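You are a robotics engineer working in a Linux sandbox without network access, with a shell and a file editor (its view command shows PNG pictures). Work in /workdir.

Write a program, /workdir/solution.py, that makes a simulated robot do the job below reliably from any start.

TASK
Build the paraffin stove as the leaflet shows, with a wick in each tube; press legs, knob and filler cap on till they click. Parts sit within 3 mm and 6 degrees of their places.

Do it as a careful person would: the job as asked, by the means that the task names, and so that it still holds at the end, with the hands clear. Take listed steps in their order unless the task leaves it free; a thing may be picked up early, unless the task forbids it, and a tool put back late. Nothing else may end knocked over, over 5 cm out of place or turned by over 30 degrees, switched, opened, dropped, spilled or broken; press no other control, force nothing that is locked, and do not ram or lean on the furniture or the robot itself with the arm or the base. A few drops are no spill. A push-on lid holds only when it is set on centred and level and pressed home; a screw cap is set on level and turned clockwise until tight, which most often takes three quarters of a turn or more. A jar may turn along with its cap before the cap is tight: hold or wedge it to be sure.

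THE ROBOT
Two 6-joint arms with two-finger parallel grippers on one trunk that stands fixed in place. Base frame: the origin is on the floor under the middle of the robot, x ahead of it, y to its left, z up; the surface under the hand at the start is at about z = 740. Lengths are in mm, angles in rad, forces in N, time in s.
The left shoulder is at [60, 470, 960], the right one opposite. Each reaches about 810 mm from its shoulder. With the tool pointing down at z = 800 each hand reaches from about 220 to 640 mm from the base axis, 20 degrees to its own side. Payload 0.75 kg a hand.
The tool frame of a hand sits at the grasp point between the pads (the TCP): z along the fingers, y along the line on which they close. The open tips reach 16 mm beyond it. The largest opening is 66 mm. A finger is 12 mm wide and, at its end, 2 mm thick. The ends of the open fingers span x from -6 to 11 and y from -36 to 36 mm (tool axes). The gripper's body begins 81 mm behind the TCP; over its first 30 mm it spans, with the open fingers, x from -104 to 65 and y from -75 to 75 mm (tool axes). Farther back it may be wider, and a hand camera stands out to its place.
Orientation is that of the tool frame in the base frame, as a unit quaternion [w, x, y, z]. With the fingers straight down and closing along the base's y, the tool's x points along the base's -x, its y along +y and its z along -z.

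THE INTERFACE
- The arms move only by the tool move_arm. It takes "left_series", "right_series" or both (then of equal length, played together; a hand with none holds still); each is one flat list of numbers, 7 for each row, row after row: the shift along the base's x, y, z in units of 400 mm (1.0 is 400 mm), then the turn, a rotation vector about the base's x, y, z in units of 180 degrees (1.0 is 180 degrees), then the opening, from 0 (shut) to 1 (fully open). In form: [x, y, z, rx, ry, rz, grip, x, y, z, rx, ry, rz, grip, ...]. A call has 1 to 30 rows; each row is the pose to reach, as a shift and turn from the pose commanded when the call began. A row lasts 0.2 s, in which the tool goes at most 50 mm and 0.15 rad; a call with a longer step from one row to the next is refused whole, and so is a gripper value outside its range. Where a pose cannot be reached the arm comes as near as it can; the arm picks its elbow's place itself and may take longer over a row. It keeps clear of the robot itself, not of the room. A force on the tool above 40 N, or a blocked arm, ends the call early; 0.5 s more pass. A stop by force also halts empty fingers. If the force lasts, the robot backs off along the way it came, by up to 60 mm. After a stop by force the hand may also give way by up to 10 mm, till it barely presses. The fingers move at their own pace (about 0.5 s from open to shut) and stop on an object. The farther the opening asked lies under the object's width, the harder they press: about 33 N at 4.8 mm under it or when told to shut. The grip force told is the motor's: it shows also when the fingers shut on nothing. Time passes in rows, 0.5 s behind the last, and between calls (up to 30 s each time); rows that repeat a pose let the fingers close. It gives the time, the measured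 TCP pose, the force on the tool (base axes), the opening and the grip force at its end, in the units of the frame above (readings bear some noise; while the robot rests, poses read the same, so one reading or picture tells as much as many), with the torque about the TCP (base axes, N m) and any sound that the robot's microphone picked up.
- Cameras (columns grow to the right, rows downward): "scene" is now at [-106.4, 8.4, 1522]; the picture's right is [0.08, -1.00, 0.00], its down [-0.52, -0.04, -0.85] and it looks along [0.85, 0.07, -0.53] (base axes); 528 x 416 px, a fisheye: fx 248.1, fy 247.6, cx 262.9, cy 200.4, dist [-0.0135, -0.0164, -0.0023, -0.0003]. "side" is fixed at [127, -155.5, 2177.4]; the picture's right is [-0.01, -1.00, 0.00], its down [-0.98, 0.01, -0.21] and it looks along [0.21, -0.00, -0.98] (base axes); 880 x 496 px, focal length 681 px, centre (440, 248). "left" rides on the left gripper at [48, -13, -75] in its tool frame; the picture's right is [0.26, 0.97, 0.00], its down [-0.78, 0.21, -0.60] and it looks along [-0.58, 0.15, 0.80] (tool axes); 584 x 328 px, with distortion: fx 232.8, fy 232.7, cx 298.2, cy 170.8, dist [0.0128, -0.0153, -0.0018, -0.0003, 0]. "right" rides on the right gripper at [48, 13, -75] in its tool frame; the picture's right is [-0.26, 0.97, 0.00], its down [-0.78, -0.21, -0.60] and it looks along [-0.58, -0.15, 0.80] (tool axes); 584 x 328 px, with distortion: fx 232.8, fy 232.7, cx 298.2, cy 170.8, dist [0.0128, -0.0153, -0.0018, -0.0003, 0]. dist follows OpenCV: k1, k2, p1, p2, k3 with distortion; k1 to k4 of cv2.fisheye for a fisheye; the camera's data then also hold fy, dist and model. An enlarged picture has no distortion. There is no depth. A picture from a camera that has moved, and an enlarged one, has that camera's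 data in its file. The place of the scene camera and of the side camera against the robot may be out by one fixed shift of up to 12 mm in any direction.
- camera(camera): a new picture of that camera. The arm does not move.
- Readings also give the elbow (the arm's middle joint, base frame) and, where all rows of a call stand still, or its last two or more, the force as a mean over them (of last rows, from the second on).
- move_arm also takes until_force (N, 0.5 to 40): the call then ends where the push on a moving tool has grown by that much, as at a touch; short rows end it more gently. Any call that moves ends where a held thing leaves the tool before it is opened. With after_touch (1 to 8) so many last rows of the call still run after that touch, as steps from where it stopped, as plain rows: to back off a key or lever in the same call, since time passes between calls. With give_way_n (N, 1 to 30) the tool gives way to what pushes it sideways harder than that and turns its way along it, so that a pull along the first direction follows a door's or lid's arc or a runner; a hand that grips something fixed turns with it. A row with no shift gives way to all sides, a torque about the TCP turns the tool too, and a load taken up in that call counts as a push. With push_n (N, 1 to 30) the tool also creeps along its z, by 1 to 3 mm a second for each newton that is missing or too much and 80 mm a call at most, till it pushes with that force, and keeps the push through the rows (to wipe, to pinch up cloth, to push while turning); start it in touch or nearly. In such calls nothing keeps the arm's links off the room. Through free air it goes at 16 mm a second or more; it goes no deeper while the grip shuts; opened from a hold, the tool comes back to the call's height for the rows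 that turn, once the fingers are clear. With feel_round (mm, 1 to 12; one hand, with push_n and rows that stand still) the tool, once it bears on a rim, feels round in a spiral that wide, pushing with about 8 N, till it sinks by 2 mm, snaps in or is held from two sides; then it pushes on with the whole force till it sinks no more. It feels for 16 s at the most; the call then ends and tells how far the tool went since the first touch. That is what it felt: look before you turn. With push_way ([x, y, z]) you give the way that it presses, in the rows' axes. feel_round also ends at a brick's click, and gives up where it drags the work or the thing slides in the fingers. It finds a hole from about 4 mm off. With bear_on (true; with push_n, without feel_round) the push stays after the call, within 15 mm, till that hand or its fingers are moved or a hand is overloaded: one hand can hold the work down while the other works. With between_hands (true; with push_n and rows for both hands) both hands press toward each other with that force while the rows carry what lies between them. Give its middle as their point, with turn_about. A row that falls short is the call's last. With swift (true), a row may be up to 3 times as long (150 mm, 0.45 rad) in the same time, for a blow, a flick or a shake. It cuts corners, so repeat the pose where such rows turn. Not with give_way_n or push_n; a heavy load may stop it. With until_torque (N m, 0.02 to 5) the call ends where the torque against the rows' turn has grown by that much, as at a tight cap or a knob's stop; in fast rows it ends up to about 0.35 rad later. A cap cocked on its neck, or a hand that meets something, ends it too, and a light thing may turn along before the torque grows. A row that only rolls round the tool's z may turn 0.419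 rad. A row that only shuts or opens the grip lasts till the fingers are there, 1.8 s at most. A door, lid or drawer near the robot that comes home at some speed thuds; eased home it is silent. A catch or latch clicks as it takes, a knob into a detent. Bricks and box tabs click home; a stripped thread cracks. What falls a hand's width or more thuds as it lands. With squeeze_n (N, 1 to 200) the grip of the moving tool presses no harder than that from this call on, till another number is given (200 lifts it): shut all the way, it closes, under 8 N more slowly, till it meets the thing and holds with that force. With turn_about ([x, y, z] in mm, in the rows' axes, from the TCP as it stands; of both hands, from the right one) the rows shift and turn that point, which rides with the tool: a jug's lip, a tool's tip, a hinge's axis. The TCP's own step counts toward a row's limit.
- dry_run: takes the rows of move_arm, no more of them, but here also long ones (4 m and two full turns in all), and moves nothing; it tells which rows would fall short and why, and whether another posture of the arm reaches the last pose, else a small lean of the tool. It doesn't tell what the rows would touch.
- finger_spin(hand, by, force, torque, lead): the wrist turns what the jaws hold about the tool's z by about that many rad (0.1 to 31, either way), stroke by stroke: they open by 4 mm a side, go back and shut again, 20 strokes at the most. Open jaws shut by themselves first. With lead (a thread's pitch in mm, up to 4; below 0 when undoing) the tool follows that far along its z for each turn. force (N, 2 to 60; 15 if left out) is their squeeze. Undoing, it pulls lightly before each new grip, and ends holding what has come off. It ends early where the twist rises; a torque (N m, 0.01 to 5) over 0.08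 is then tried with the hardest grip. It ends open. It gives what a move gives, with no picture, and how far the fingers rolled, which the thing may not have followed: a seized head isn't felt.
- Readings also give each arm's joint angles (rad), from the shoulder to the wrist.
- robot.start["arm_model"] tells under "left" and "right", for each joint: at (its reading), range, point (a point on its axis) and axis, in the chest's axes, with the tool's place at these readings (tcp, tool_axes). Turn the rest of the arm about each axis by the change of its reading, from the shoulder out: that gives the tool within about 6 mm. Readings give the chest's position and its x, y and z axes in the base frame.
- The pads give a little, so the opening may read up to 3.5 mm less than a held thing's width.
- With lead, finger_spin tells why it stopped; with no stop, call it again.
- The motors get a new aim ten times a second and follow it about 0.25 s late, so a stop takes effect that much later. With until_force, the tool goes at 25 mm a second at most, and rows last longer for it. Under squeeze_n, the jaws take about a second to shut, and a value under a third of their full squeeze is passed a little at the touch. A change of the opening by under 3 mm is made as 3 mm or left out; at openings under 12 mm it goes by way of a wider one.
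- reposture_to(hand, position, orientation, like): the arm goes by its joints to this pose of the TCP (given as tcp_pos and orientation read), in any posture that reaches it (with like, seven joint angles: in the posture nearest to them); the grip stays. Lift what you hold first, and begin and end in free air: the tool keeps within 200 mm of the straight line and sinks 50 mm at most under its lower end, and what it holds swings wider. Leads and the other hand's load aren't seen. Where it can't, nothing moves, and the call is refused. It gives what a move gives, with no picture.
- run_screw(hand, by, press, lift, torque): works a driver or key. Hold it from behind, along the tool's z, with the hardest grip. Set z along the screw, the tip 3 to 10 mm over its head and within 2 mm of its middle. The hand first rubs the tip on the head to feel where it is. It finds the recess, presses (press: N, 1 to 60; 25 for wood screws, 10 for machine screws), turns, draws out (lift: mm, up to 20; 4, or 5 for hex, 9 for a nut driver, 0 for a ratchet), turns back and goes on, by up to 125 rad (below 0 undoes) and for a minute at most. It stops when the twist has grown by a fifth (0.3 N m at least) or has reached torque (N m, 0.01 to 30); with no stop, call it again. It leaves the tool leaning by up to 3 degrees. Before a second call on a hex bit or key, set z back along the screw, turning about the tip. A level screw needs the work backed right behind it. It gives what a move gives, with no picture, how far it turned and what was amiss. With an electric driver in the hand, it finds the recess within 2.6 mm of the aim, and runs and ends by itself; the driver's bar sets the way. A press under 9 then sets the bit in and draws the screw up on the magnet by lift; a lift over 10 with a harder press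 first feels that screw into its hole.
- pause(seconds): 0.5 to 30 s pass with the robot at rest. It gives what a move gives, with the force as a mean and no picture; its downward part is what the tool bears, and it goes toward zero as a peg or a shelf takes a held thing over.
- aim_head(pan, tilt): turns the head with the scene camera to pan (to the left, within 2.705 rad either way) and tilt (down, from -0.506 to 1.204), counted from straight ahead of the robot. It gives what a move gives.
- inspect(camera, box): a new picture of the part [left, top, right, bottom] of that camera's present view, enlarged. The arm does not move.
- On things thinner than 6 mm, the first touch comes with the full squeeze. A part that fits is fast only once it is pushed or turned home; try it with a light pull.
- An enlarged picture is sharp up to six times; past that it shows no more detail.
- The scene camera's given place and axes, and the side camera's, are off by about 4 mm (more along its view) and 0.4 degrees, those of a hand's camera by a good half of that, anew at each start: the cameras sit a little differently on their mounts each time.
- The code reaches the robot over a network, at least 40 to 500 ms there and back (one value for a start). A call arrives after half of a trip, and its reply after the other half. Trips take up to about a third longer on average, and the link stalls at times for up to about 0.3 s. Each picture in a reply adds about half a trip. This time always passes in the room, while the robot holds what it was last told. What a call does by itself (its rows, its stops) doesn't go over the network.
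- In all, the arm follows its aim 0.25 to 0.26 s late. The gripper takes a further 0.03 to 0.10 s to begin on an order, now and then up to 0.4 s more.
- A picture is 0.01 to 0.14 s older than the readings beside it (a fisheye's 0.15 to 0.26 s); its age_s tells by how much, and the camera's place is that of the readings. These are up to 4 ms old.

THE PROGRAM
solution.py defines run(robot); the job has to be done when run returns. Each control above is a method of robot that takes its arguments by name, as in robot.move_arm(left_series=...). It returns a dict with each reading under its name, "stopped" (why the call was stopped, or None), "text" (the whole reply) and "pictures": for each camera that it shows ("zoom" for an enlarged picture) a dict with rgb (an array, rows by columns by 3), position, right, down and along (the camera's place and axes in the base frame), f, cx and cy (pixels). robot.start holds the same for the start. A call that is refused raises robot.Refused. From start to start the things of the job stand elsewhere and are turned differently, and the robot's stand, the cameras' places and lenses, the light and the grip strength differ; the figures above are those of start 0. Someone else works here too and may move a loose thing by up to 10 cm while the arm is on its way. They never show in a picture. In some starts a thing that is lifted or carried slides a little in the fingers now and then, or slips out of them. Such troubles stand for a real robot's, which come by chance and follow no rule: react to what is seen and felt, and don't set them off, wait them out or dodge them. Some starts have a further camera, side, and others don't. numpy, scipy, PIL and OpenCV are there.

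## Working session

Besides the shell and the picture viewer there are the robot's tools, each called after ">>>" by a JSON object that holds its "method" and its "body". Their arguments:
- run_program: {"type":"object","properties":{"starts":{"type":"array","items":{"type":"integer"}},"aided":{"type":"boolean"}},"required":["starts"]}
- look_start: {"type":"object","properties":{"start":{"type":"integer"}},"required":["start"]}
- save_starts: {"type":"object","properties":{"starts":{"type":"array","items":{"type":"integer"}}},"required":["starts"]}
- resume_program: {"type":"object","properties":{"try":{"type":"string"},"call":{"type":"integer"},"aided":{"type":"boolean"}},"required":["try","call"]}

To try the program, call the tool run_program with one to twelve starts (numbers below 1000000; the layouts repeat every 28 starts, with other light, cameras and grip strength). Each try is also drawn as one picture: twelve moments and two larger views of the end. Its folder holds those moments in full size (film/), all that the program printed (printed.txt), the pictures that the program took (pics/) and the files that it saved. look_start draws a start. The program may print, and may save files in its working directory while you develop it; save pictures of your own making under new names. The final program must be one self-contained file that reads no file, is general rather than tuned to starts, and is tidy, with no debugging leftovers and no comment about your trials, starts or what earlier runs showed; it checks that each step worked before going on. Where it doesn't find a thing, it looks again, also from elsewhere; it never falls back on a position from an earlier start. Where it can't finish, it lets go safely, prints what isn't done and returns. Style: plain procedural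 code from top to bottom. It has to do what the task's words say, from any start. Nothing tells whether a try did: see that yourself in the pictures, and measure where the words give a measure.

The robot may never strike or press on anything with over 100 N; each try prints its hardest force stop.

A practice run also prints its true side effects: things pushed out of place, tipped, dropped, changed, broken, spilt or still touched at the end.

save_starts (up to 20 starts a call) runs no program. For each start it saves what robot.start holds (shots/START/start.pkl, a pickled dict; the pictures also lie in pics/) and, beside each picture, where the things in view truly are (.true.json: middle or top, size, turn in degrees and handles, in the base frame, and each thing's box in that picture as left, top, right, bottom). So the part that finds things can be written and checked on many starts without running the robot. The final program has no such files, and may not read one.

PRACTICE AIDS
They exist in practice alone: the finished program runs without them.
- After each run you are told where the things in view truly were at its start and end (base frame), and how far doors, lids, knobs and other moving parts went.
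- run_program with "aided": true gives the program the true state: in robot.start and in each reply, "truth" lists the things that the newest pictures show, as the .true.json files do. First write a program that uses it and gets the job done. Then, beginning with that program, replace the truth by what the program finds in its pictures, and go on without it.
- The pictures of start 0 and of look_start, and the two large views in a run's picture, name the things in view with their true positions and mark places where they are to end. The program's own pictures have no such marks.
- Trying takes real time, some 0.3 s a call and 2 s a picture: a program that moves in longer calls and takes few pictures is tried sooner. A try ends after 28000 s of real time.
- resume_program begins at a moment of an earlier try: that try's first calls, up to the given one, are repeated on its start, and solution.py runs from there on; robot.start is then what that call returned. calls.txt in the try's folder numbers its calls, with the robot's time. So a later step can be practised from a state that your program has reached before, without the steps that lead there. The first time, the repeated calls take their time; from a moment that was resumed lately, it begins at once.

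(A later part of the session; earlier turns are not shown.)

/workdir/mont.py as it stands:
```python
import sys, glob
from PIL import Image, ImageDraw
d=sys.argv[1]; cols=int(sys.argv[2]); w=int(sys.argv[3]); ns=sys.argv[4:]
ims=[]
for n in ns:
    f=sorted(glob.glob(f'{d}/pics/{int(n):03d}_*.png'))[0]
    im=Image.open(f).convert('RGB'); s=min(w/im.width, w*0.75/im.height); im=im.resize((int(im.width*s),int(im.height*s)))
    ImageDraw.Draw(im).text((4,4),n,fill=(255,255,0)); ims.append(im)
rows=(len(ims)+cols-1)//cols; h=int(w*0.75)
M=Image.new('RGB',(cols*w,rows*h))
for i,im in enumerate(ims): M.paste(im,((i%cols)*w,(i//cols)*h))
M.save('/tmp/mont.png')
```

```bash
cd /workdir && cat src/a_core.py src/b_shapes.py
```

```text
"""Builds the paraffin stove: filler cap, knob, wicks, sleeves, wind shield, flame spreader, legs and pot stand.

All places are measured by fitting edge models of the parts to the pictures. Both arms are first calibrated on the
tank. One hand then carries a part while the other hand's camera watches it go in. Poses are 4 x 4 matrices in mm.
"""
import cv2
import numpy as np
from scipy.optimize import least_squares
from scipy.spatial.transform import Rotation


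class Record:
    """A bundle of named values."""

    def __init__(self, **values):
        vars(self).update(values)


class Trouble(Exception):
    """A step did not work out."""


DEG = np.pi / 180
UP = np.array([0., 0., 1.])
RNG = np.random.default_rng(0)
WORLD = Record(robot=None, arms=[], things=[], built=[], tank=None, board=None, table=None, scene=None,
               scene_fix=np.eye(4), first_tiles=None, tank_guess=None, errors=np.zeros(40), views=[],
               worker=None, current=None, doubtful=False)


# ---------------------------------------------------------------- poses

def shift(x, y=None, z=None):
    p = np.asarray(x, float) if y is None else np.stack(np.broadcast_arrays(x, y, z), -1)
    T = np.tile(np.eye(4), p.shape[:-1] + (1, 1))
    T[..., :3, 3] = p
    return T


def spin(axis, angle):
    angle = np.asarray(angle, float)
    T = np.tile(np.eye(4), angle.shape + (1, 1))
    i, j = (axis + 1) % 3, (axis + 2) % 3
    T[..., i, i] = T[..., j, j] = np.cos(angle)
    T[..., j, i] = np.sin(angle)
    T[..., i, j] = -np.sin(angle)
    return T


def twist(x, pivot=np.zeros(3)):
    """Turns by the rotation vector x[3:] about the pivot and shifts by x[:3]."""
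    T = np.eye(4)
    T[:3, :3] = Rotation.from_rotvec(x[3:]).as_matrix()
    T[:3, 3] = x[:3] + pivot - T[:3, :3] @ pivot
    return T


def gap(A, B, point=np.zeros(3)):
    """Shift of a body's point and turn of the body on the way from pose B to pose A."""
    return np.r_[carry(A, point) - carry(B, point), Rotation.from_matrix(A[:3, :3] @ B[:3, :3].T).as_rotvec()]


def inv(T):
    return np.linalg.inv(T)


def carry(T, points):
    points = np.asarray(points, float)
    if points.ndim == 1:
        return T[..., :3, :3] @ points + T[..., :3, 3]
    return points @ np.swapaxes(T[..., :3, :3], -1, -2) + T[..., None, :3, 3]


def norm(v):
    return np.linalg.norm(v, axis=-1)


def unit(v):
    return v / (norm(v)[..., None] + 1e-12)


def polar(radius, angle, z=0.):
    return np.stack(np.broadcast_arrays(radius * np.cos(angle), radius * np.sin(angle), z), -1)


def swing(a, b, pivot):
    """The smallest turn about the pivot that takes direction a to direction b."""
    axis = np.cross(a, b)
    return twist(np.r_[0, 0, 0, unit(axis) * np.arctan2(norm(axis), a @ b)], pivot)


# ---------------------------------------------------------------- arm kinematics

JOINTS = [0, 1, 3, 4, 5, 6]
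LOWEST = np.array([-1.9, -1.3, 0.35, -2.7, -1.75, -2.95])
HIGHEST = np.array([1.9, 1.15, 2.9, 2.7, 2.0, 2.95])
ELBOW = np.array([59.55, 0., 300.])
FOREARM, HAND, LONGEST = 300., 199.74, 592.
PAD = np.array([4., 0., 10.])
STIFFNESS = np.array([157., 200., 350., 50., 117., 25.])
LEVERS = np.array([600., 650., 450., 150., 250., 100.])


def links(arm, q):
    """Upper arm, forearm and tool as the robot itself reckons them."""
    q = np.asarray(q)
    upper = shift(arm.shoulder) @ spin(2, q[..., 0]) @ spin(1, q[..., 1])
    fore = upper @ shift(ELBOW) @ spin(1, q[..., 2])
    wrist = fore @ shift(FOREARM * UP) @ spin(2, q[..., 3]) @ spin(1, q[..., 4]) @ spin(2, q[..., 5])
    return upper, fore, wrist @ shift(HAND * UP)


def tool_pose(arm, q=None):
    """Where the tool truly is."""
    return arm.base @ links(arm, (arm.q if q is None else q) + arm.offset)[2]


def solve_read(arm, T, bend):
    """Joint angles for tool poses as the robot reckons them; bend is the sign of the wrist's pitch."""
    w = carry(T, -HAND * UP) - arm.shoulder
    d, upper = np.minimum(norm(w), 605.), norm(ELBOW)
    lean = np.arctan2(norm(w[..., :2]), w[..., 2])
    q1 = np.arctan2(w[..., 1], w[..., 0])
    q2 = lean - np.arccos(np.clip((upper ** 2 + d * d - FOREARM ** 2) / (2 * upper * d), -1, 1))
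    q2 = q2 - np.arctan2(ELBOW[0], ELBOW[2])
    q3 = lean + np.arccos(np.clip((FOREARM ** 2 + d * d - upper ** 2) / (2 * FOREARM * d), -1, 1)) - q2
    M = spin(1, -q2 - q3) @ spin(2, -q1) @ T
    return np.stack([q1, q2, q3, np.arctan2(bend * M[..., 1, 2], bend * M[..., 0, 2]),
                     bend * np.arccos(np.clip(M[..., 2, 2], -1, 1)),
                     np.arctan2(bend * M[..., 2, 1], -bend * M[..., 2, 0])], -1)


def solve(arm, T, bend=None):
    """Joint angles that bring the tool truly to T."""
    bend = np.sign(arm.q[4] + arm.offset[4]) if bend is None else bend
    return solve_read(arm, inv(arm.base) @ T, bend) - arm.offset


def stretch(q):
    """Distance from shoulder to wrist."""
    fold = q[..., 2] - np.arctan2(ELBOW[0], ELBOW[2])
    return np.sqrt(ELBOW @ ELBOW + FOREARM ** 2 + 2 * norm(ELBOW) * FOREARM * np.cos(fold))


def reachable(q, spare=0.):
    inside = ((q > LOWEST + spare) & (q < HIGHEST - spare)).all(-1)
    return inside & (stretch(q) < LONGEST - 100 * spare) & (np.abs(q[..., 4]) > 0.17 + spare)


def jacobian(arm, q, point=np.zeros(3)):
    here = links(arm, q)[2]
    return np.array([gap(T, here, point) for T in links(arm, q + 1e-5 * np.eye(6))[2]]).T * 1e5


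# ---------------------------------------------------------------- shapes

def tube(inner, outer, low, high, x=0., y=0.):
    return shift(x, y, (low + high) / 2), (outer, outer, (high - low) / 2), inner


def block(x0, x1, y0, y1, low, high, turn=0.):
    centre = shift((x0 + x1) / 2, (y0 + y1) / 2, (low + high) / 2)
    return spin(2, turn) @ centre, ((x1 - x0) / 2, (y1 - y0) / 2, (high - low) / 2), -1.


def frame_lines(x0, x1, y0, y1, z):
    corners = [(x0, y0, z), (x1, y0, z), (x1, y1, z), (x0, y1, z)]
    return [(corners[i - 1], corners[i]) for i in range(4)]


def model(solids, rings=(), sides=(), lines=(), wires=(), colour=None):
    """Solids block the way and the view. Rings (radius, z, x, y), the outlines of upright round walls
    (radius, low, high, x, y), lines and rolled rims (radius, z) are what shows as edges. Beads stand for the
    part while it is carried."""
    beads = []
    for T, half, inner in solids:
        for z in np.linspace(-half[2], half[2], int(half[2] / 11) + 2):
            if inner < 0:
                beads.append(carry(T, [[x, y, z] for x in (-half[0], 0, half[0]) for y in (-half[1], half[1])]))
                continue
            for r in [half[0]] + ([inner] if half[0] - 20 > inner > 20 else []):
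                beads.append(carry(T, polar(r, np.linspace(0, 2 * np.pi, int(r / 3.3) + 4, endpoint=False), z)))
    beads = np.vstack(beads)
    return Record(solids=solids, rings=[(*r, 0, 0)[:4] for r in rings], sides=[(*s, 0, 0)[:5] for s in sides],
                  lines=np.array(lines, float).reshape(-1, 2, 3), wires=[(*w, 0, 0)[:4] for w in wires], colour=colour,
                  beads=beads, middle=(beads.min(0) + beads.max(0)) / 2, height=beads[:, 2].max(),
                  radius=norm(beads[:, :2]).max())


TUBES = polar(38.5, (22.5 + 45 * np.arange(8)) * DEG)[:, :2]
SOCKETS = polar(88., np.array([0, 120, 240]) * DEG)[:, :2]
NECK, PIN = np.array([46., -79.7]), np.array([-108., 0.])
FINS = np.array([60, 180, 300]) * DEG

TANK = model(
    [tube(0, 112, 0, 44), tube(0, 104, 44, 54), tube(0, 85, 54, 61), tube(0, 74.5, 123, 126), tube(73, 74.5, 126, 132),
     tube(52.5, 54, 126, 132), tube(0, 21, 126, 135), tube(0, 25, 126, 130), tube(7.8, 11, 54, 74, *NECK),
     tube(0, 3, 88, 102, *PIN), block(-119, -20, -6.5, 6.5, 85, 88)]
    + [tube(4.25, 6.8, 60, 128.5, *p) for p in TUBES] + [tube(5.25, 8.9, 54, 84, *p) for p in SOCKETS],
    rings=[(21, 135), (74.5, 132), (74.5, 123), (54, 132), (54, 126), (7.7, 74, *NECK), (10.9, 72.8, *NECK),
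           (2, 102, *PIN), (3, 88, *PIN)]
    + [(r, z, *p) for p in TUBES for r, z in ((4.25, 126.8), (6.8, 128.5))]
    + [(r, z, *p) for p in SOCKETS for r, z in ((5.25, 82.7), (8.9, 84))],
    sides=[(112, 10, 30), (11, 62, 72, *NECK), (3, 89, 100, *PIN)] + [(8.9, 66, 82, *p) for p in SOCKETS],
    lines=frame_lines(-119, -20, -6.5, 6.5, 87.8))
WICK = model([tube(0, 4, 0, 83)], rings=[(3, 83), (3, 0)], sides=[(3.95, 1, 82)], colour='white')
LEG = model([tube(0, 5, 0, 166), tube(0, 3, 166, 177)], rings=[(2, 177), (5, 166), (4, 0)],
            sides=[(5, 1, 166), (3, 167, 176)])
KNOB = model([tube(0, 9.5, 0, 21), tube(0, 6.3, 21, 24)], rings=[(9.5, 0), (9.5, 21), (6.3, 24), (4, 0)],
             sides=[(9.5, 0, 21)], colour='red')
CAP = model([tube(0, 14.5, 0, 14.8), tube(0, 13.6, 14.8, 16)], rings=[(14.5, 0), (12, 0), (14.5, 14.8), (13.6, 16)],
            sides=[(14.6, 0, 14.8)], colour='yellow')
INNER, OUTER, SHIELD = (model([tube(r - 0.6, r + 0.2, 0, h - 1)], sides=[(r, 4, h - 4)], wires=[(r, 1.2), (r, h - 1.2)])
                        for r, h in ((27.6, 85), (48.5, 90), (69.1, 92)))
SPREADER = model([tube(0, 25, 0, 8), tube(0, 29.5, 8, 10.4), tube(0, 7, 10.4, 26.4), tube(0, 5.5, 26.4, 28)],
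                 rings=[(25, 1.2), (29.5, 8), (29.5, 10.4), (7, 10.4), (7, 26.4), (5.5, 28)], sides=[(7, 11, 26)])
STAND = model([tube(56, 100, 0, 4)] + [block(46.5, 97.5, -3, 3, 4, 23.5, a) for a in FINS],
              rings=[(100, 4), (56, 4), (100, 0), (56, 0)] + [(3.6, 4, *p) for p in SOCKETS],
              lines=[carry(spin(2, a), [[x, y, z], [97.5, y, z]])
                     for a in FINS for y in (-3, 3) for x, z in ((56, 4), (46.5, 23.5))]
              + [carry(spin(2, a), [[x, y, 4], [x, y, 23.5]]) for a in FINS for y in (-3, 3) for x in (46.5, 97.5)])
LEG_ENDS = model(LEG.solids, rings=LEG.rings, sides=[(5, 1, 14), (5, 152, 166), (3, 167, 176)])
SLENDER, SMALL, WIDE, REVERSIBLE = (WICK, LEG), (KNOB, CAP), (OUTER, SHIELD, STAND), (WICK, INNER, OUTER, SHIELD)
MOVABLE = (INNER, OUTER, SHIELD, SPREADER)
WICK_HOLES = [(x, y) for y in (-54, -18, 18, 54) for x in (-22.5, 22.5)]
LEG_HOLES = [(0, y) for y in (-40, 0, 40)]
WICK_RACK = model([block(-35, 35, -68, 68, 0, 30)], rings=[(3, 83, *p) for p in WICK_HOLES],
                  sides=[(4, 31, 82, *p) for p in WICK_HOLES], lines=frame_lines(-35, 35, -68, 68, 30))
LEG_RACK = model([block(-14, 14, -56, 56, 0, 40)], rings=[(2.5, 177, *p) for p in LEG_HOLES],
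                 sides=[(5, 41, 166, *p) for p in LEG_HOLES], lines=frame_lines(-14, 14, -56, 56, 40))
BATTENS = model([block(-85, 85, y - 5, y + 5, -12, 0) for y in (-40, 40)])
BOARD = model([block(-205, 135, -375, 379, -12, 0)], lines=frame_lines(-205, 135, -375, 379, 0))
TABLE = model([block(-240, 600, -800, 800, -60, -12), block(165, 400, -130, 600, -12, 330)])
CART = model([block(-400, 186, -610, 610, 0, 845)] + [tube(0, 120, 845, 870, 60, y) for y in (-470, 470)])

GRIPPER = np.array([(x, y, -87, 14) for x in (-6, 6) for y in np.linspace(-62, 62, 7)]
                   + [(x, y, z, 5.5) for x in (-14, 14) for y in (-72, -58, 58, 72) for z in (-77, -97)]
                   + [(x, side * y, -90, 10) for x, y in ((-19, 60), (-25, 42), (-28, 20)) for side in (1, -1)]
                   + [(x, y, z, 17) for x, z in ((-90, -110), (-72, -118)) for y in (-10, 10)]
                   + [(-45, 0, -121, 18), (-7, 0, -118, 28), (0, 0, -155, 36), (0, 0, -192, 37)], float)


def finger_edges(z):
    """Back edge, front edge, inner face and outer face of a shut finger at z in the tool frame."""
    return (np.interp(z, [-75, -66, 16], [-26, -31, -1]), np.interp(z, [-75, -62, -50, -39, 16], [18, 30, 32, 22, 10]),
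            0.102 * (16 - z), np.minimum(2 + 0.38 * (16 - z), 27))


def finger_balls():
    balls = []
    for z in (15, 11, 5, -3, -13, -26, -40, -54, -69):
        back, front, inner, outer = finger_edges(z)
        r = (outer - inner) / 2
        along = np.linspace(back + .7 * r, front - .7 * r, 3)
        balls += [(x, side * (inner + r), z, r) for x in along for side in (1, -1)]
    return np.array(balls)


FINGERS = finger_balls()


def arm_balls(arm, q, width=None, load=None):
    """Balls (centres and radii) that cover hand, load, wrist, forearm and upper arm, for any number of postures.
    The last three cover the shoulder."""
    upper, fore, tool = (arm.base @ T for T in links(arm, q + arm.offset))
    lens = arm.mount[:3, 3]
    groups = [(tool, np.vstack([FINGERS, GRIPPER, [*(lens + [4, 0, -7]), 14], [*(lens + [-17, 0, -11]), 8]])),
              (fore @ spin(2, (q + arm.offset)[..., 3]), np.array([(0, y, 234, 33) for y in (-19, 19)])),
              (fore, np.array([(0, 0, z, 44 if z == 0 else 34) for z in np.linspace(0, 280, 8)])),
              (upper, np.array([(0, 0, z, 44) for z in np.linspace(300, 0, 7)] + [(0, 0, -50, 70)]))]
    if load is not None:
        groups.insert(1, (tool, np.c_[load, np.zeros(len(load))]))
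    centres = np.concatenate([carry(T, balls[:, :3]) for T, balls in groups], -2)
    half_open = np.asarray(arm.width if width is None else width)[..., None, None] / 2
    centres[..., :len(FINGERS), :] += half_open * np.sign(FINGERS[:, 1:2]) * tool[..., None, :3, 1]
    return centres, np.concatenate([balls[:, 3] for _, balls in groups])


def pack(bodies):
    """Solids of the bodies (model, pose), as arrays."""
    solids = [(T @ S, half, inner) for shape, T in bodies for S, half, inner in shape.solids]
    into = inv(np.array([s[0] for s in solids]))
    return Record(turn=into[:, :3, :3].transpose(2, 1, 0).reshape(3, -1).astype(np.float32),
                  move=into[:, :3, 3].T.astype(np.float32), half=np.array([s[1] for s in solids], np.float32).T,
                  inner=np.array([s[2] for s in solids], np.float32))


def pose_of(thing):
    return tool_pose(thing.arm) @ thing.hold if thing.arm else thing.pose


def room(*without, margin=0.):
    """All that is known to stand about, but for the things named; it may be made wider by a margin."""
    bodies = [(t.shape, pose_of(t)) for t in WORLD.things if t.pose is not None and t not in without]
    solids = pack(bodies + [(CART, np.eye(4))])
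    solids.half[:2] += margin
    return solids


def screens(*without, margin=0.):
    """What may stand in the way of a view."""
    return room(WORLD.board, WORLD.table, *without, margin=margin)


def local(points, solids):
    return (points.astype(np.float32) @ solids.turn).reshape(points.shape[:-1] + solids.move.shape) + solids.move


def distance(points, solids):
    """Distance from each point to the nearest solid."""
    flat, out = points.reshape(-1, 3), []
    for i in range(0, len(flat), 2000):
        p = local(flat[i:i + 2000], solids)
        r, d = np.sqrt(p[:, 0] ** 2 + p[:, 1] ** 2), np.abs(p) - solids.half
        wall = np.maximum(np.where(solids.inner > 0, solids.inner - r, -99), r - solids.half[0])
        d[:, 0] = np.where(solids.inner < 0, d[:, 0], wall)
        d[:, 1, solids.inner >= 0] = -99
        out.append((np.sqrt((np.maximum(d, 0) ** 2).sum(1)) + np.minimum(d.max(1), 0)).min(1))
    return np.concatenate(out).reshape(points.shape[:-1])


def blocked(points, eye, solids, skin=0.6):
    """Which points lie behind a solid, seen from the eye."""
    o = local(points, solids)
    d = local(eye, solids) - o + 1e-6
    half = solids.half - np.array([[skin / 2], [skin / 2], [skin / 3]])
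    a, b = (-half - o) / d, (half - o) / d
    near = np.maximum(np.minimum(a, b).max(1), skin / norm(points - eye)[:, None])
    far = np.minimum(np.maximum(a, b).min(1), 1)
    closest = np.clip(-(o[:, :2] * d[:, :2]).sum(1) / (d[:, :2] ** 2).sum(1), near, far)
    r_min, r_near, r_far = (np.hypot(o[:, 0] + t * d[:, 0], o[:, 1] + t * d[:, 1]) for t in (closest, near, far))
    in_wall = (r_min < half[0]) & (np.maximum(r_near, r_far) > solids.inner + skin / 2)
    return ((near < far) & ((solids.inner < 0) | in_wall)).any(1)


def shaded(points, eye, centres, radii):
    """Which points lie behind one of the balls, seen from the eye."""
    keep = norm(centres - eye) > radii + 4
    c, reach = centres[keep] - eye, norm(points - eye)[:, None]
    along = unit(points - eye) @ c.T
    t = np.clip(along, 0, reach)
    return ((c * c).sum(1) - 2 * t * along + t * t < (radii[keep] + 1.5) ** 2).any(1)
```

```bash
cd /workdir && cat src/f_find.py
```

```text
# ---------------------------------------------------------------- finding things

BOARD_TOP = 752.
UPRIGHT = [np.eye(4)]
PARTS = (('wick rack', WICK_RACK), ('leg rack', LEG_RACK), ('pot stand', STAND), ('wind shield', SHIELD),
         ('outer sleeve', OUTER), ('inner sleeve', INNER), ('flame spreader', SPREADER), ('filler cap', CAP),
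         ('knob', KNOB))
HEAD_AIMS = ((0., 0.9), (0.2, 0.8), (-0.2, 0.8))


def add_thing(name, shape, pose=None):
    WORLD.things.append(Record(name=name, shape=shape, pose=pose, last=None, not_at=[], arm=None, hold=None, failures=0,
                               detours=0, missed=False, home=None, examined=False, fast=False, tumbled=shape is KNOB,
                               handled=False, guesses=[], news=[]))
    return WORLD.things[-1]


def flip(shape):
    return shift(0, 0, shape.height) @ spin(0, np.pi)


def lying(shape):
    """The ways in which a part can lie on its side, whichever end is which."""
    side = shift(-shape.height / 2, 0, shape.radius) @ spin(1, np.pi / 2)
    turns = np.arange(0, np.pi, np.clip(4 / shape.height, 0.1, 0.4)) if shape.height > 0.8 * shape.radius else []
    return [spin(2, a) @ side for a in turns]


def stances(shape):
    """The ways in which a part can rest on a level surface: upright, on its head and on its side."""
    return UPRIGHT + [flip(shape)] * (shape not in REVERSIBLE) + lying(shape)


def sweep(shape, stance, pic, area, others, most):
    """Likely places of the model in the area (x0, x1, y0, y1), standing as in the given pose."""
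    cell = max(0.1 * (camera_pose(pic)[2, 3] - stance[2, 3]), 35)
    found = []
    for x in np.arange(area[0] + cell / 2, area[1] + cell / 2, cell):
        for y in np.arange(area[2] + cell / 2, area[3] + cell / 2, cell):
            T = shift(x, y, 0) @ stance
            if not in_frame(pic, pixels(pic, carry(T, shape.middle)), -20):
                continue
            s = sightings(shape, T, pic, others)
            if len(s.uv) < 10:
                continue
            blur, stride = (3 if shape.radius * s.scale > 20 else 1.5), len(s.uv) // 90 + 1
            steps = np.arange(-cell / 2, cell / 2, blur / s.scale)
            moves = np.dstack(np.meshgrid(steps, steps)).reshape(-1, 2)
            uv = s.uv[::stride] + np.tensordot(moves, s.J[::stride, :, :2], (-1, -1))
            merit = edge_score(pic, uv, s.normals[::stride], blur).mean(-1) * len(s.uv) / (len(s.uv) + 15)
            if shape.colour:
                inside = pixels(pic, carry(T, core(shape))) + (moves @ s.J[:, :, :2].mean(0).T)[:, None]
                merit += 2 * tint(shape, pic, inside).mean(-1)
            found += [(merit[i], shift(*moves[i], 0) @ T, pic) for i in np.argsort(-merit)[:20]]
    return distinct(found, shape, most)


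def distinct(found, shape, most):
    best, spacing = [], max(10, 0.3 * shape.radius)
    for entry in sorted(found, key=lambda f: -f[0]):
        if len(best) < most and all(norm(carry(entry[1] - b[1], shape.middle)) > spacing for b in best):
            best.append(entry)
    return best


def judge(shape, seen):
    """A fit's worth by its edges, by how much of it shows, and by its colour."""
    inside = carry(seen.pose, core(shape))
    colour = np.mean([np.sort(tint(shape, s.pic, pixels(s.pic, inside)))[3:].mean() for s in seen.seen])
    return seen.score * seen.count / (seen.count + 8) * min(4 * seen.seen[0].share, 1) + min(3 * colour, colour)


def vacant(points, thing):
    """Which points lie outside all other things, where a part could be."""
    free = distance(points, room(thing, WORLD.board)) > -1
    for t in WORLD.things:
        if t.pose is not None and not t.arm and t.shape in (TANK, INNER, OUTER, SHIELD) and t is not thing:
            p = carry(inv(t.pose), points)
            free &= (norm(p[..., :2]) > min(t.shape.radius, 105)) | (p[..., 2] > t.shape.height)
    return free


def grounded(shape, seen):
    """A fit's pose, slid along the line of sight till the part just rests on the board or the table."""
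    ray = unit(camera_pose(seen.seen[0].pic)[:3, 3] - carry(seen.pose, shape.middle))
    moves = np.outer(np.arange(-8, 12, 0.5), ray)
    floor = pack([(BOARD, WORLD.board.pose), (TABLE, WORLD.table.pose)])
    first = np.argmax(distance(carry(seen.pose, shape.beads) + moves[:, None], floor).min(1) > -0.2)
    return shift(moves[first]) @ seen.pose if first else seen.pose


def resting_ways(thing):
    """How the thing may stand or lie on the board, and how far it may be off from that."""
    if thing.shape in (WICK_RACK, LEG_RACK):
        return UPRIGHT, slack([5, 5, 0.3], [0.1, 0.1, 2])
    if thing.shape is STAND:
        levels = (12,) if thing.last is None else (8, 22, 36)
        ways = [shift(0, 0, level) @ spin(2, a * DEG) for level in levels for a in range(-60, 60, 15)]
        return ways, slack([5, 5, 1], [0.5, 0.5, 5]) if thing.last is None else slack(6, 6)
    tumbled = thing.tumbled or thing.shape in SLENDER or len(thing.not_at) > 1
    ways = [shift(0, 0, -3) @ way for way in (stances(thing.shape) if tumbled else UPRIGHT)]
    return ways, slack([5, 5, 4], 18 if thing.shape.height < 30 else 12)


def search(thing, tiles, least, shunned=()):
    """Looks for the thing within the tiles (picture, area), and notes its place if a fit is worth that much."""
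    shape, others, best = thing.shape, screens(thing, margin=2.5), None
    ways, doubt = resting_ways(thing)
    floor = WORLD.board.pose.copy()
    floor[:2, 3] = 0

    def possible(T):
        middle = carry(T, shape.middle)
        return (vacant(middle, thing) and all(norm(middle - p) > 12 for p in shunned)
                and sum(evidence(shape, T, pic, others) for pic in thing.news) > -2.5)

    found = [entry for pic, area in tiles for way in ways for entry in sweep(shape, floor @ way, pic, area, others, 4)]
    for _, T, pic in distinct([f for f in found if possible(f[1])], shape, 5):
        seen = fit(shape, T, doubt, [pic], others)
        if seen.count and judge(shape, seen) > least and possible(seen.pose):
            least, best = judge(shape, seen), seen
    if best:
        thing.pose = best.pose if shape in (WICK_RACK, LEG_RACK, STAND) else grounded(shape, best)
        stock(thing)
    return best is not None


def rests(shape, poses, solids):
    """In which of the poses the part rests on the solids without sinking in; a rod needs both halves borne."""
    above = carry(poses, shape.middle)[:, 2] > WORLD.board.pose[2, 3] - 14
    if shape not in SLENDER:
        return above & (np.abs(distance(carry(poses, shape.beads), solids).min(-1)) < 4)
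    gaps = distance(carry(poses, np.outer(np.linspace(3, shape.height - 3, 20), UP)), solids) - shape.radius
    return above & (gaps.min(-1) > -4) & (np.maximum(gaps[:, :11].min(-1), gaps[:, 9:].min(-1)) < 4)


def look_alikes(shape, pose, eye):
    """Poses that give much the same picture: nearer and farther, and for a rod slid along and leaning."""
    middle, poses = carry(pose, shape.middle), pose[None]
    ray = unit(eye - middle)
    if shape in SLENDER:
        across = unit(np.cross(ray, pose[:3, 2]))
        leans = np.array([twist(np.r_[0, 0, 0, across * a], middle) for a in np.arange(-1.3, 1.3, 12 / shape.height)])
        poses = (leans[:, None] @ pose @ shift(0, 0, np.linspace(-0.4, 0.4, 11) * shape.height)).reshape(-1, 4, 4)
    return (shift(np.outer(np.arange(-84, 85, 4), ray))[:, None] @ poses).reshape(-1, 4, 4)


def evidence(shape, T, pic, others):
    """How far the new edges in a picture speak for the part in this pose; below 0 they speak against it."""
    s = sightings(shape, T, pic, others)
    if not len(s.uv):
        return 0.
    colour = np.sort(tint(shape, pic, pixels(pic, carry(T, core(shape)))))[3:].mean() - 0.12 * bool(shape.colour)
    return (edge_score(pic, s.uv, s.normals, 3) - 0.22 + 2 * colour) @ s.lengths


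def search_fallen(thing, tiles):
    """Looks for a part that fell by what is new in the view; it may lie on the stove or lean on a rack. One view
    leaves its depth open, so all poses that suit it are kept as guesses."""
    shape, others, solids, cart = thing.shape, screens(thing), room(thing), pack([(CART, np.eye(4))])
    ways, doubt = resting_ways(thing)
    floor, (x, y) = WORLD.board.pose.copy(), WORLD.tank.pose[:2, 3]
    floor[:2, 3] = 0
    found, rated, thing.news = [], [], []
    for (pic, area), (before, _) in zip(tiles, WORLD.first_tiles):
        pic = new_edges(pic, before)
        known = [(uv, 4) for part in WORLD.built for uv in sightings(part.shape, part.pose, pic, screens(part)).uv]
        for uv, radius in known + [(pixels(pic, p), 25 + shape.height / 3) for p in thing.not_at]:
            cv2.circle(pic.fields['thin'], uv.round().astype(int).tolist(), int(radius), (0, 0), -1)
        thing.news.append(pic)
        for level, reach in (0, 0), (60, 130), (130, 80):
            where = (x - reach, x + reach, y - reach, y + reach) if level else area
            found += [f for way in ways for f in sweep(shape, shift(level * UP) @ floor @ way, pic, where, cart, 4)]
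    for _, T, pic in distinct(found, shape, 10):
        poses = look_alikes(shape, fit(shape, T, doubt, [pic], cart).pose, camera_pose(pic)[:3, 3])
        rated += [(evidence(shape, T, pic, others), T) for T in poses[rests(shape, poses, solids)]]
    thing.guesses, ends = [], [[0, 0, 0], shape.height * UP]
    for worth, T in sorted(rated, key=lambda r: -r[0]):
        apart_by = [norm(carry(T - guess, ends)).max() for guess in thing.guesses]
        alike = not apart_by or min(apart_by) > 8 and apart_by[0] < 60 + shape.height
        if worth > 1.5 and alike and len(apart_by) < 30:
            thing.guesses.append(T)
    if thing.guesses:
        thing.pose = thing.guesses[0]
    else:
        thing.not_at = []
    return bool(thing.guesses)


def stock(thing):
    """Adds what comes with a thing: the wicks or legs in a rack, the battens under the pot stand."""
    for rack, name, shape, holes in (WICK_RACK, 'wick', WICK, WICK_HOLES), (LEG_RACK, 'leg', LEG, LEG_HOLES):
        for x, y in holes if thing.shape is rack else ():
            add_thing(name, shape, thing.pose @ shift(x, y, 0))
    if thing.shape is STAND and thing.last is None:
        add_thing('battens', BATTENS, thing.pose)


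def work_area(x0=-270, x1=240, y0=-510, y1=420):
    x, y = WORLD.board.pose[:2, 3]
    return x + x0, x + x1, y + y0, y + y1


def overview():
    """Enlarged pictures from the scene camera that together cover the work area."""
    tiles = []
    for x0, x1 in (-270, -50), (-50, 240):
        for y0, y1 in (-510, -200), (-200, 110), (110, 420):
            area = work_area(x0, x1, y0, y1)
            corners = [[x, y, WORLD.board.pose[2, 3] + z] for x in area[:2] for y in area[2:] for z in (0, 60)]
            tiles.append((zoom(None, corners, 30), area))
    return tiles


def stove():
    """The tank with all that sits on it, as one model in the tank's frame."""
    solids, rings, sides, wires = [], [], [], []
    for part in WORLD.built:
        shape, T = part.shape, inv(WORLD.tank.pose) @ part.pose

        def at(z):
            return carry(T, z * UP)

        solids += [(T @ S, half, inner) for S, half, inner in shape.solids]
        rings += [(r, at(z)[2], *carry(T, [x, y, z])[:2]) for r, z, x, y in shape.rings]
        sides += [(r, at(low)[2], at(high)[2], *carry(T, [x, y, high])[:2]) for r, low, high, x, y in shape.sides]
        wires += [(r, at(z)[2], *at(z)[:2]) for r, z, _, _ in shape.wires]
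    return model(solids, rings, sides, TANK.lines, wires)


def move_stove(pose):
    change = pose @ inv(WORLD.tank.pose)
    for part in WORLD.built:
        part.pose = change @ part.pose


def find_stove():
    """Finds the tank and what sits on it by the scene camera, anywhere on the board; turns the head if need be."""
    shape, level, others = stove(), WORLD.tank.pose[2, 3], pack([(CART, np.eye(4))])
    doubt = slack([6, 6, 0.1 if WORLD.doubtful else 3], [0.3, 0.3, 5])
    for pan, tilt in HEAD_AIMS:
        take(WORLD.robot.aim_head(pan=pan, tilt=tilt))
        WORLD.scene = photograph(None)
        pic = zoom(None, [[x, y, level] for x in (330, 680) for y in (-330, 330)], 10)
        for _, T, _ in sweep(shape, shift(0, 0, level), pic, (345, 680, -320, 320), others, 3):
            close = zoom(None, carry(T, shape.middle), 140)
            close.doubt = 0.1 if WORLD.doubtful else close.doubt
            fits = [fit(shape, T @ spin(2, turn * DEG), doubt, [close], others) for turn in range(-45, 46, 15)]
            seen = max(fits, key=lambda s: s.score)
            if seen.score > 0.45:
                WORLD.doubtful = False
                return move_stove(swing(seen.pose[:3, 2], UP, carry(seen.pose, shape.middle)) @ seen.pose)
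    raise Trouble('the tank was not found')


def survey():
    """Notes where the racks and the parts are, as far as the scene camera can see them. The board is taken to lie
    square under the tank's first place, which is measured more finely, unless it is plainly seen elsewhere."""
    tiles = overview()
    pics = [pic for pic, _ in tiles]
    fits = [fit(BOARD, WORLD.board.pose, slack([far, far, 0.1], [0.01, 0.01, 1]), pics, screens()) for far in (8, 50)]
    seen = max(fits, key=lambda s: s.score)
    if seen.score > 0.45 and norm((seen.pose - WORLD.board.pose)[:2, 3]) > 12:
        WORLD.board.pose = WORLD.table.pose = seen.pose
    if not any(t.handled and t.pose is None for t in WORLD.things):
        WORLD.first_tiles = tiles
    for thing in [t for t in WORLD.things if t.pose is None]:
        if not (thing.handled and search_fallen(thing, tiles)):
            search(thing, tiles, 0.35, thing.not_at)


def visible(points, pic, camera, others):
    ahead = carry(inv(camera), points)[:, 2] > 40
    return ahead & in_frame(pic, pixels(pic, points, camera), 15) & ~blocked(points, camera[:3, 3], others)


def scout(thing):
    """Searches with the hands' cameras: first where the scene camera cannot see, and where the thing last was."""
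    x0, x1, y0, y1 = work_area(x1=200)
    level = WORLD.board.pose[2, 3] + 8
    spots = np.array([(x, y, level) for x in np.arange(x0 + 30, x1, 18) for y in np.arange(y0, y1, 18)])
    others = screens(thing)
    spots = spots[vacant(spots, thing) & (distance(spots, others) > 6)]
    weights = np.where(blocked(spots, camera_pose(WORLD.scene)[:3, 3], others), 1, 0.03)
    weights *= np.where(spots[:, 0] < WORLD.tank.pose[0, 3] + 70, 1, 0.1)
    if thing.last is not None:
        weights += np.exp(-norm(spots[:, :2] - thing.last[:2]) / 60)
    for _ in range(12):
        options = []
        for target in RNG.choice(spots, 10, p=weights / weights.sum()):
            for arm in [a for a in WORLD.arms if not a.load]:
                for q in lookouts(arm, target, (230, 340), (0, 40 * DEG), count=150, spare=60)[:3]:
                    camera = tool_pose(arm, q) @ arm.mount
                    shown = visible(spots, arm.whole, camera, others) & (norm(spots - target) < 170)
                    options.append((weights[shown].sum(), arm, q, shown))
        if not options:
            continue
        _, arm, q, shown = max(options, key=lambda o: o[0])
        travel(arm, q)
        open_wide(arm)
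        low, high = spots[shown].min(0) - 9, spots[shown].max(0) + 9
        pic = zoom(arm, spots[shown], 20 + thing.shape.radius / 2)
        if search(thing, [(pic, (low[0], high[0], low[1], high[1]))], 0.42):
            return
        weights[shown] *= 0.02
    raise Trouble(f'the {thing.name} was not found')


def find_missing():
    """Looks for whatever is missing: by the scene camera with the arms out of its view, then by the hands'."""
    if WORLD.doubtful or any(t.pose is None for t in WORLD.things):
        for arm in WORLD.arms:
            park(arm, insist=False)
        if WORLD.doubtful:
            find_stove()
        survey()
    for thing in [t for t in WORLD.things if t.pose is None]:
        scout(thing)


def begin(robot):
    """Raises both arms out of the view and takes stock of the table."""
    WORLD.robot = robot
    WORLD.arms = [make_arm(side, robot.start) for side in ('left', 'right')]
    for arm in WORLD.arms:
        arm.whole = develop(robot.start['pictures'][arm.side], arm)
        find_mount(arm, arm.whole)
    for arm in WORLD.arms:
        hop(arm, np.r_[arm.q[0], arm.rest[1:3], arm.q[3:]])
        hop(arm, arm.rest)
    WORLD.tank = add_thing('tank', TANK, shift(0, 0, BOARD_TOP))
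    WORLD.built = [WORLD.tank]
    find_stove()
    WORLD.board, WORLD.table = add_thing('board', BOARD, WORLD.tank.pose), add_thing('table', TABLE, WORLD.tank.pose)
    for name, shape in PARTS:
        add_thing(name, shape)
    survey()
```

```bash
cd /workdir && sed -n '725,874p' runs/038_start177/calls.txt | cut -c1-170; ls runs/038_start177/pics | grep png | awk -F_ '$1>=735' | tr '\n' ' '
```

```text
725 1159.9 s inspect
726 1188.9 s move_arm
727 1190.8 s reposture_to
728 1191.9 s move_arm
729 1192.1 s inspect
730 1194.0 s reposture_to
731 1195.1 s move_arm
732 1195.3 s inspect
733 1199.6 s reposture_to
734 1201.5 s reposture_to
735 1203.2 s move_arm
736 1203.4 s inspect
737 1205.4 s move_arm
738 1205.6 s inspect
739 1207.8 s move_arm
740 1209.5 s move_arm
741 1211.6 s move_arm
742 1211.8 s inspect
743 1216.0 s reposture_to
744 1218.2 s reposture_to
745 1219.3 s move_arm
746 1219.6 s inspect
747 1219.9 s inspect
748 1223.0 s reposture_to
749 1224.9 s reposture_to
750 1226.9 s reposture_to
751 1227.9 s reposture_to
752 1229.7 s move_arm
753 1229.9 s inspect
754 1231.8 s move_arm
755 1232.0 s inspect
756 1234.3 s move_arm
757 1234.5 s inspect
758 1238.9 s reposture_to
759 1240.9 s reposture_to
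760 1242.9 s reposture_to
761 1244.2 s reposture_to
762 1245.4 s move_arm
763 1245.5 s inspect
764 1245.8 s inspect
765 1248.8 s reposture_to
766 1250.6 s reposture_to
767 1252.4 s reposture_to
768 1253.5 s reposture_to
769 1255.2 s move_arm
770 1255.4 s inspect
771 1256.9 s move_arm
772 1257.1 s inspect
773 1260.0 s reposture_to
774 1261.9 s reposture_to
775 1263.8 s reposture_to
776 1265.7 s reposture_to
777 1267.1 s reposture_to
778 1268.2 s move_arm
779 1268.4 s inspect
780 1268.7 s inspect
781 1271.6 s reposture_to
782 1273.5 s reposture_to
783 1274.8 s reposture_to
784 1276.5 s move_arm
785 1276.7 s inspect
786 1278.2 s move_arm
787 1278.4 s inspect
788 1282.8 s reposture_to
789 1284.7 s reposture_to
790 1285.9 s reposture_to
791 1287.0 s move_arm
792 1287.2 s inspect
793 1287.5 s inspect
794 1290.4 s reposture_to
795 1292.2 s reposture_to
796 1294.1 s reposture_to
797 1295.8 s move_arm
798 1296.0 s inspect
799 1297.9 s move_arm
800 1298.2 s inspect
801 1300.5 s move_arm
802 1300.7 s inspect
803 1305.0 s reposture_to
804 1306.8 s reposture_to
805 1308.6 s reposture_to
806 1309.8 s reposture_to
807 1310.9 s move_arm
808 1311.1 s inspect
809 1311.4 s inspect
810 1314.5 s reposture_to
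811 1316.3 s reposture_to
812 1318.1 s reposture_to
813 1319.8 s move_arm
814 1320.0 s inspect
815 1321.6 s move_arm
816 1321.8 s inspect
817 1326.2 s reposture_to
818 1328.0 s reposture_to
819 1329.8 s reposture_to
820 1331.1 s reposture_to
821 1332.2 s move_arm
822 1332.4 s inspect
823 1332.7 s inspect
824 1335.7 s reposture_to
825 1337.6 s reposture_to
826 1339.5 s reposture_to
827 1341.2 s move_arm
828 1341.4 s inspect
829 1343.3 s move_arm
830 1343.5 s inspect
831 1345.8 s move_arm
832 1346.0 s inspect
833 1349.2 s reposture_to
834 1351.2 s reposture_to
835 1353.1 s reposture_to
836 1354.1 s reposture_to
837 1355.2 s move_arm
838 1355.4 s inspect
839 1355.7 s inspect
840 1358.6 s reposture_to
841 1360.4 s reposture_to
842 1362.2 s reposture_to
843 1363.9 s move_arm
844 1364.1 s inspect
845 1365.6 s move_arm
846 1365.8 s inspect
847 1368.6 s reposture_to
848 1370.4 s reposture_to
849 1372.2 s reposture_to
850 1373.7 s reposture_to
851 1374.8 s move_arm
852 1375.0 s inspect
853 1375.3 s inspect
854 1378.3 s reposture_to
855 1380.3 s reposture_to
856 1382.0 s move_arm
857 1382.2 s inspect
858 1384.2 s move_arm
859 1384.3 s inspect
860 1386.7 s move_arm
861 1386.9 s inspect
862 1391.2 s reposture_to
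863 1393.2 s reposture_to
864 1395.1 s reposture_to
865 1396.2 s move_arm
866 1396.4 s inspect
867 1396.7 s inspect
868 1399.6 s reposture_to
869 1401.6 s reposture_to
870 1403.3 s move_arm
871 1403.5 s inspect
872 1405.1 s move_arm
873 1407.2 s reposture_to
874 1409.2 s reposture_to
739_zoom.png 742_zoom.png 747_zoom.png 751_zoom.png 752_zoom.png 753_zoom.png 754_zoom.png 755_zoom.png 756_zoom.png 761_zoom.png 767_zoom.png 771_zoom.png 779_zoom.png 780_zoom.png 781_zoom.png 782_zoom.png 783_zoom.png 784_zoom.png 788_zoom.png 791_zoom.png 795_zoom.png 797_zoom.png 802_zoom.png 806_zoom.png 807_zoom.png 813_zoom.png 815_zoom.png 817_zoom.png 823_zoom.png 824_zoom.png 830_zoom.png 832_zoom.png 839_zoom.png 840_zoom.png 846_zoom.png 848_zoom.png 853_zoom.png 854_zoom.png 859_zoom.png 861_zoom.png 863_zoom.png 869_zoom.png 870_zoom.png 875_zoom.png 877_zoom.png 883_zoom.png 884_zoom.png 889_zoom.png 891_zoom.png 894_zoom.png 900_zoom.png 901_zoom.png 906_zoom.png 908_zoom.png 914_zoom.png 915_zoom.png 919_zoom.png 921_zoom.png 923_zoom.png 928_zoom.png 929_zoom.png 933_zoom.png 
```

```bash
cd /workdir && python3 mont.py runs/038_start177 4 400 739 742 747 751 752 753 754 755 756 761 767 771 788 791 795 797 && cp /tmp/mont.png /tmp/m1.png && python3 mont.py runs/038_start177 4 400 802 806 807 813 815 817 823 824 830 832 928 929 933 && cp /tmp/mont.png /tmp/m2.png
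```

```text
(no output)
```

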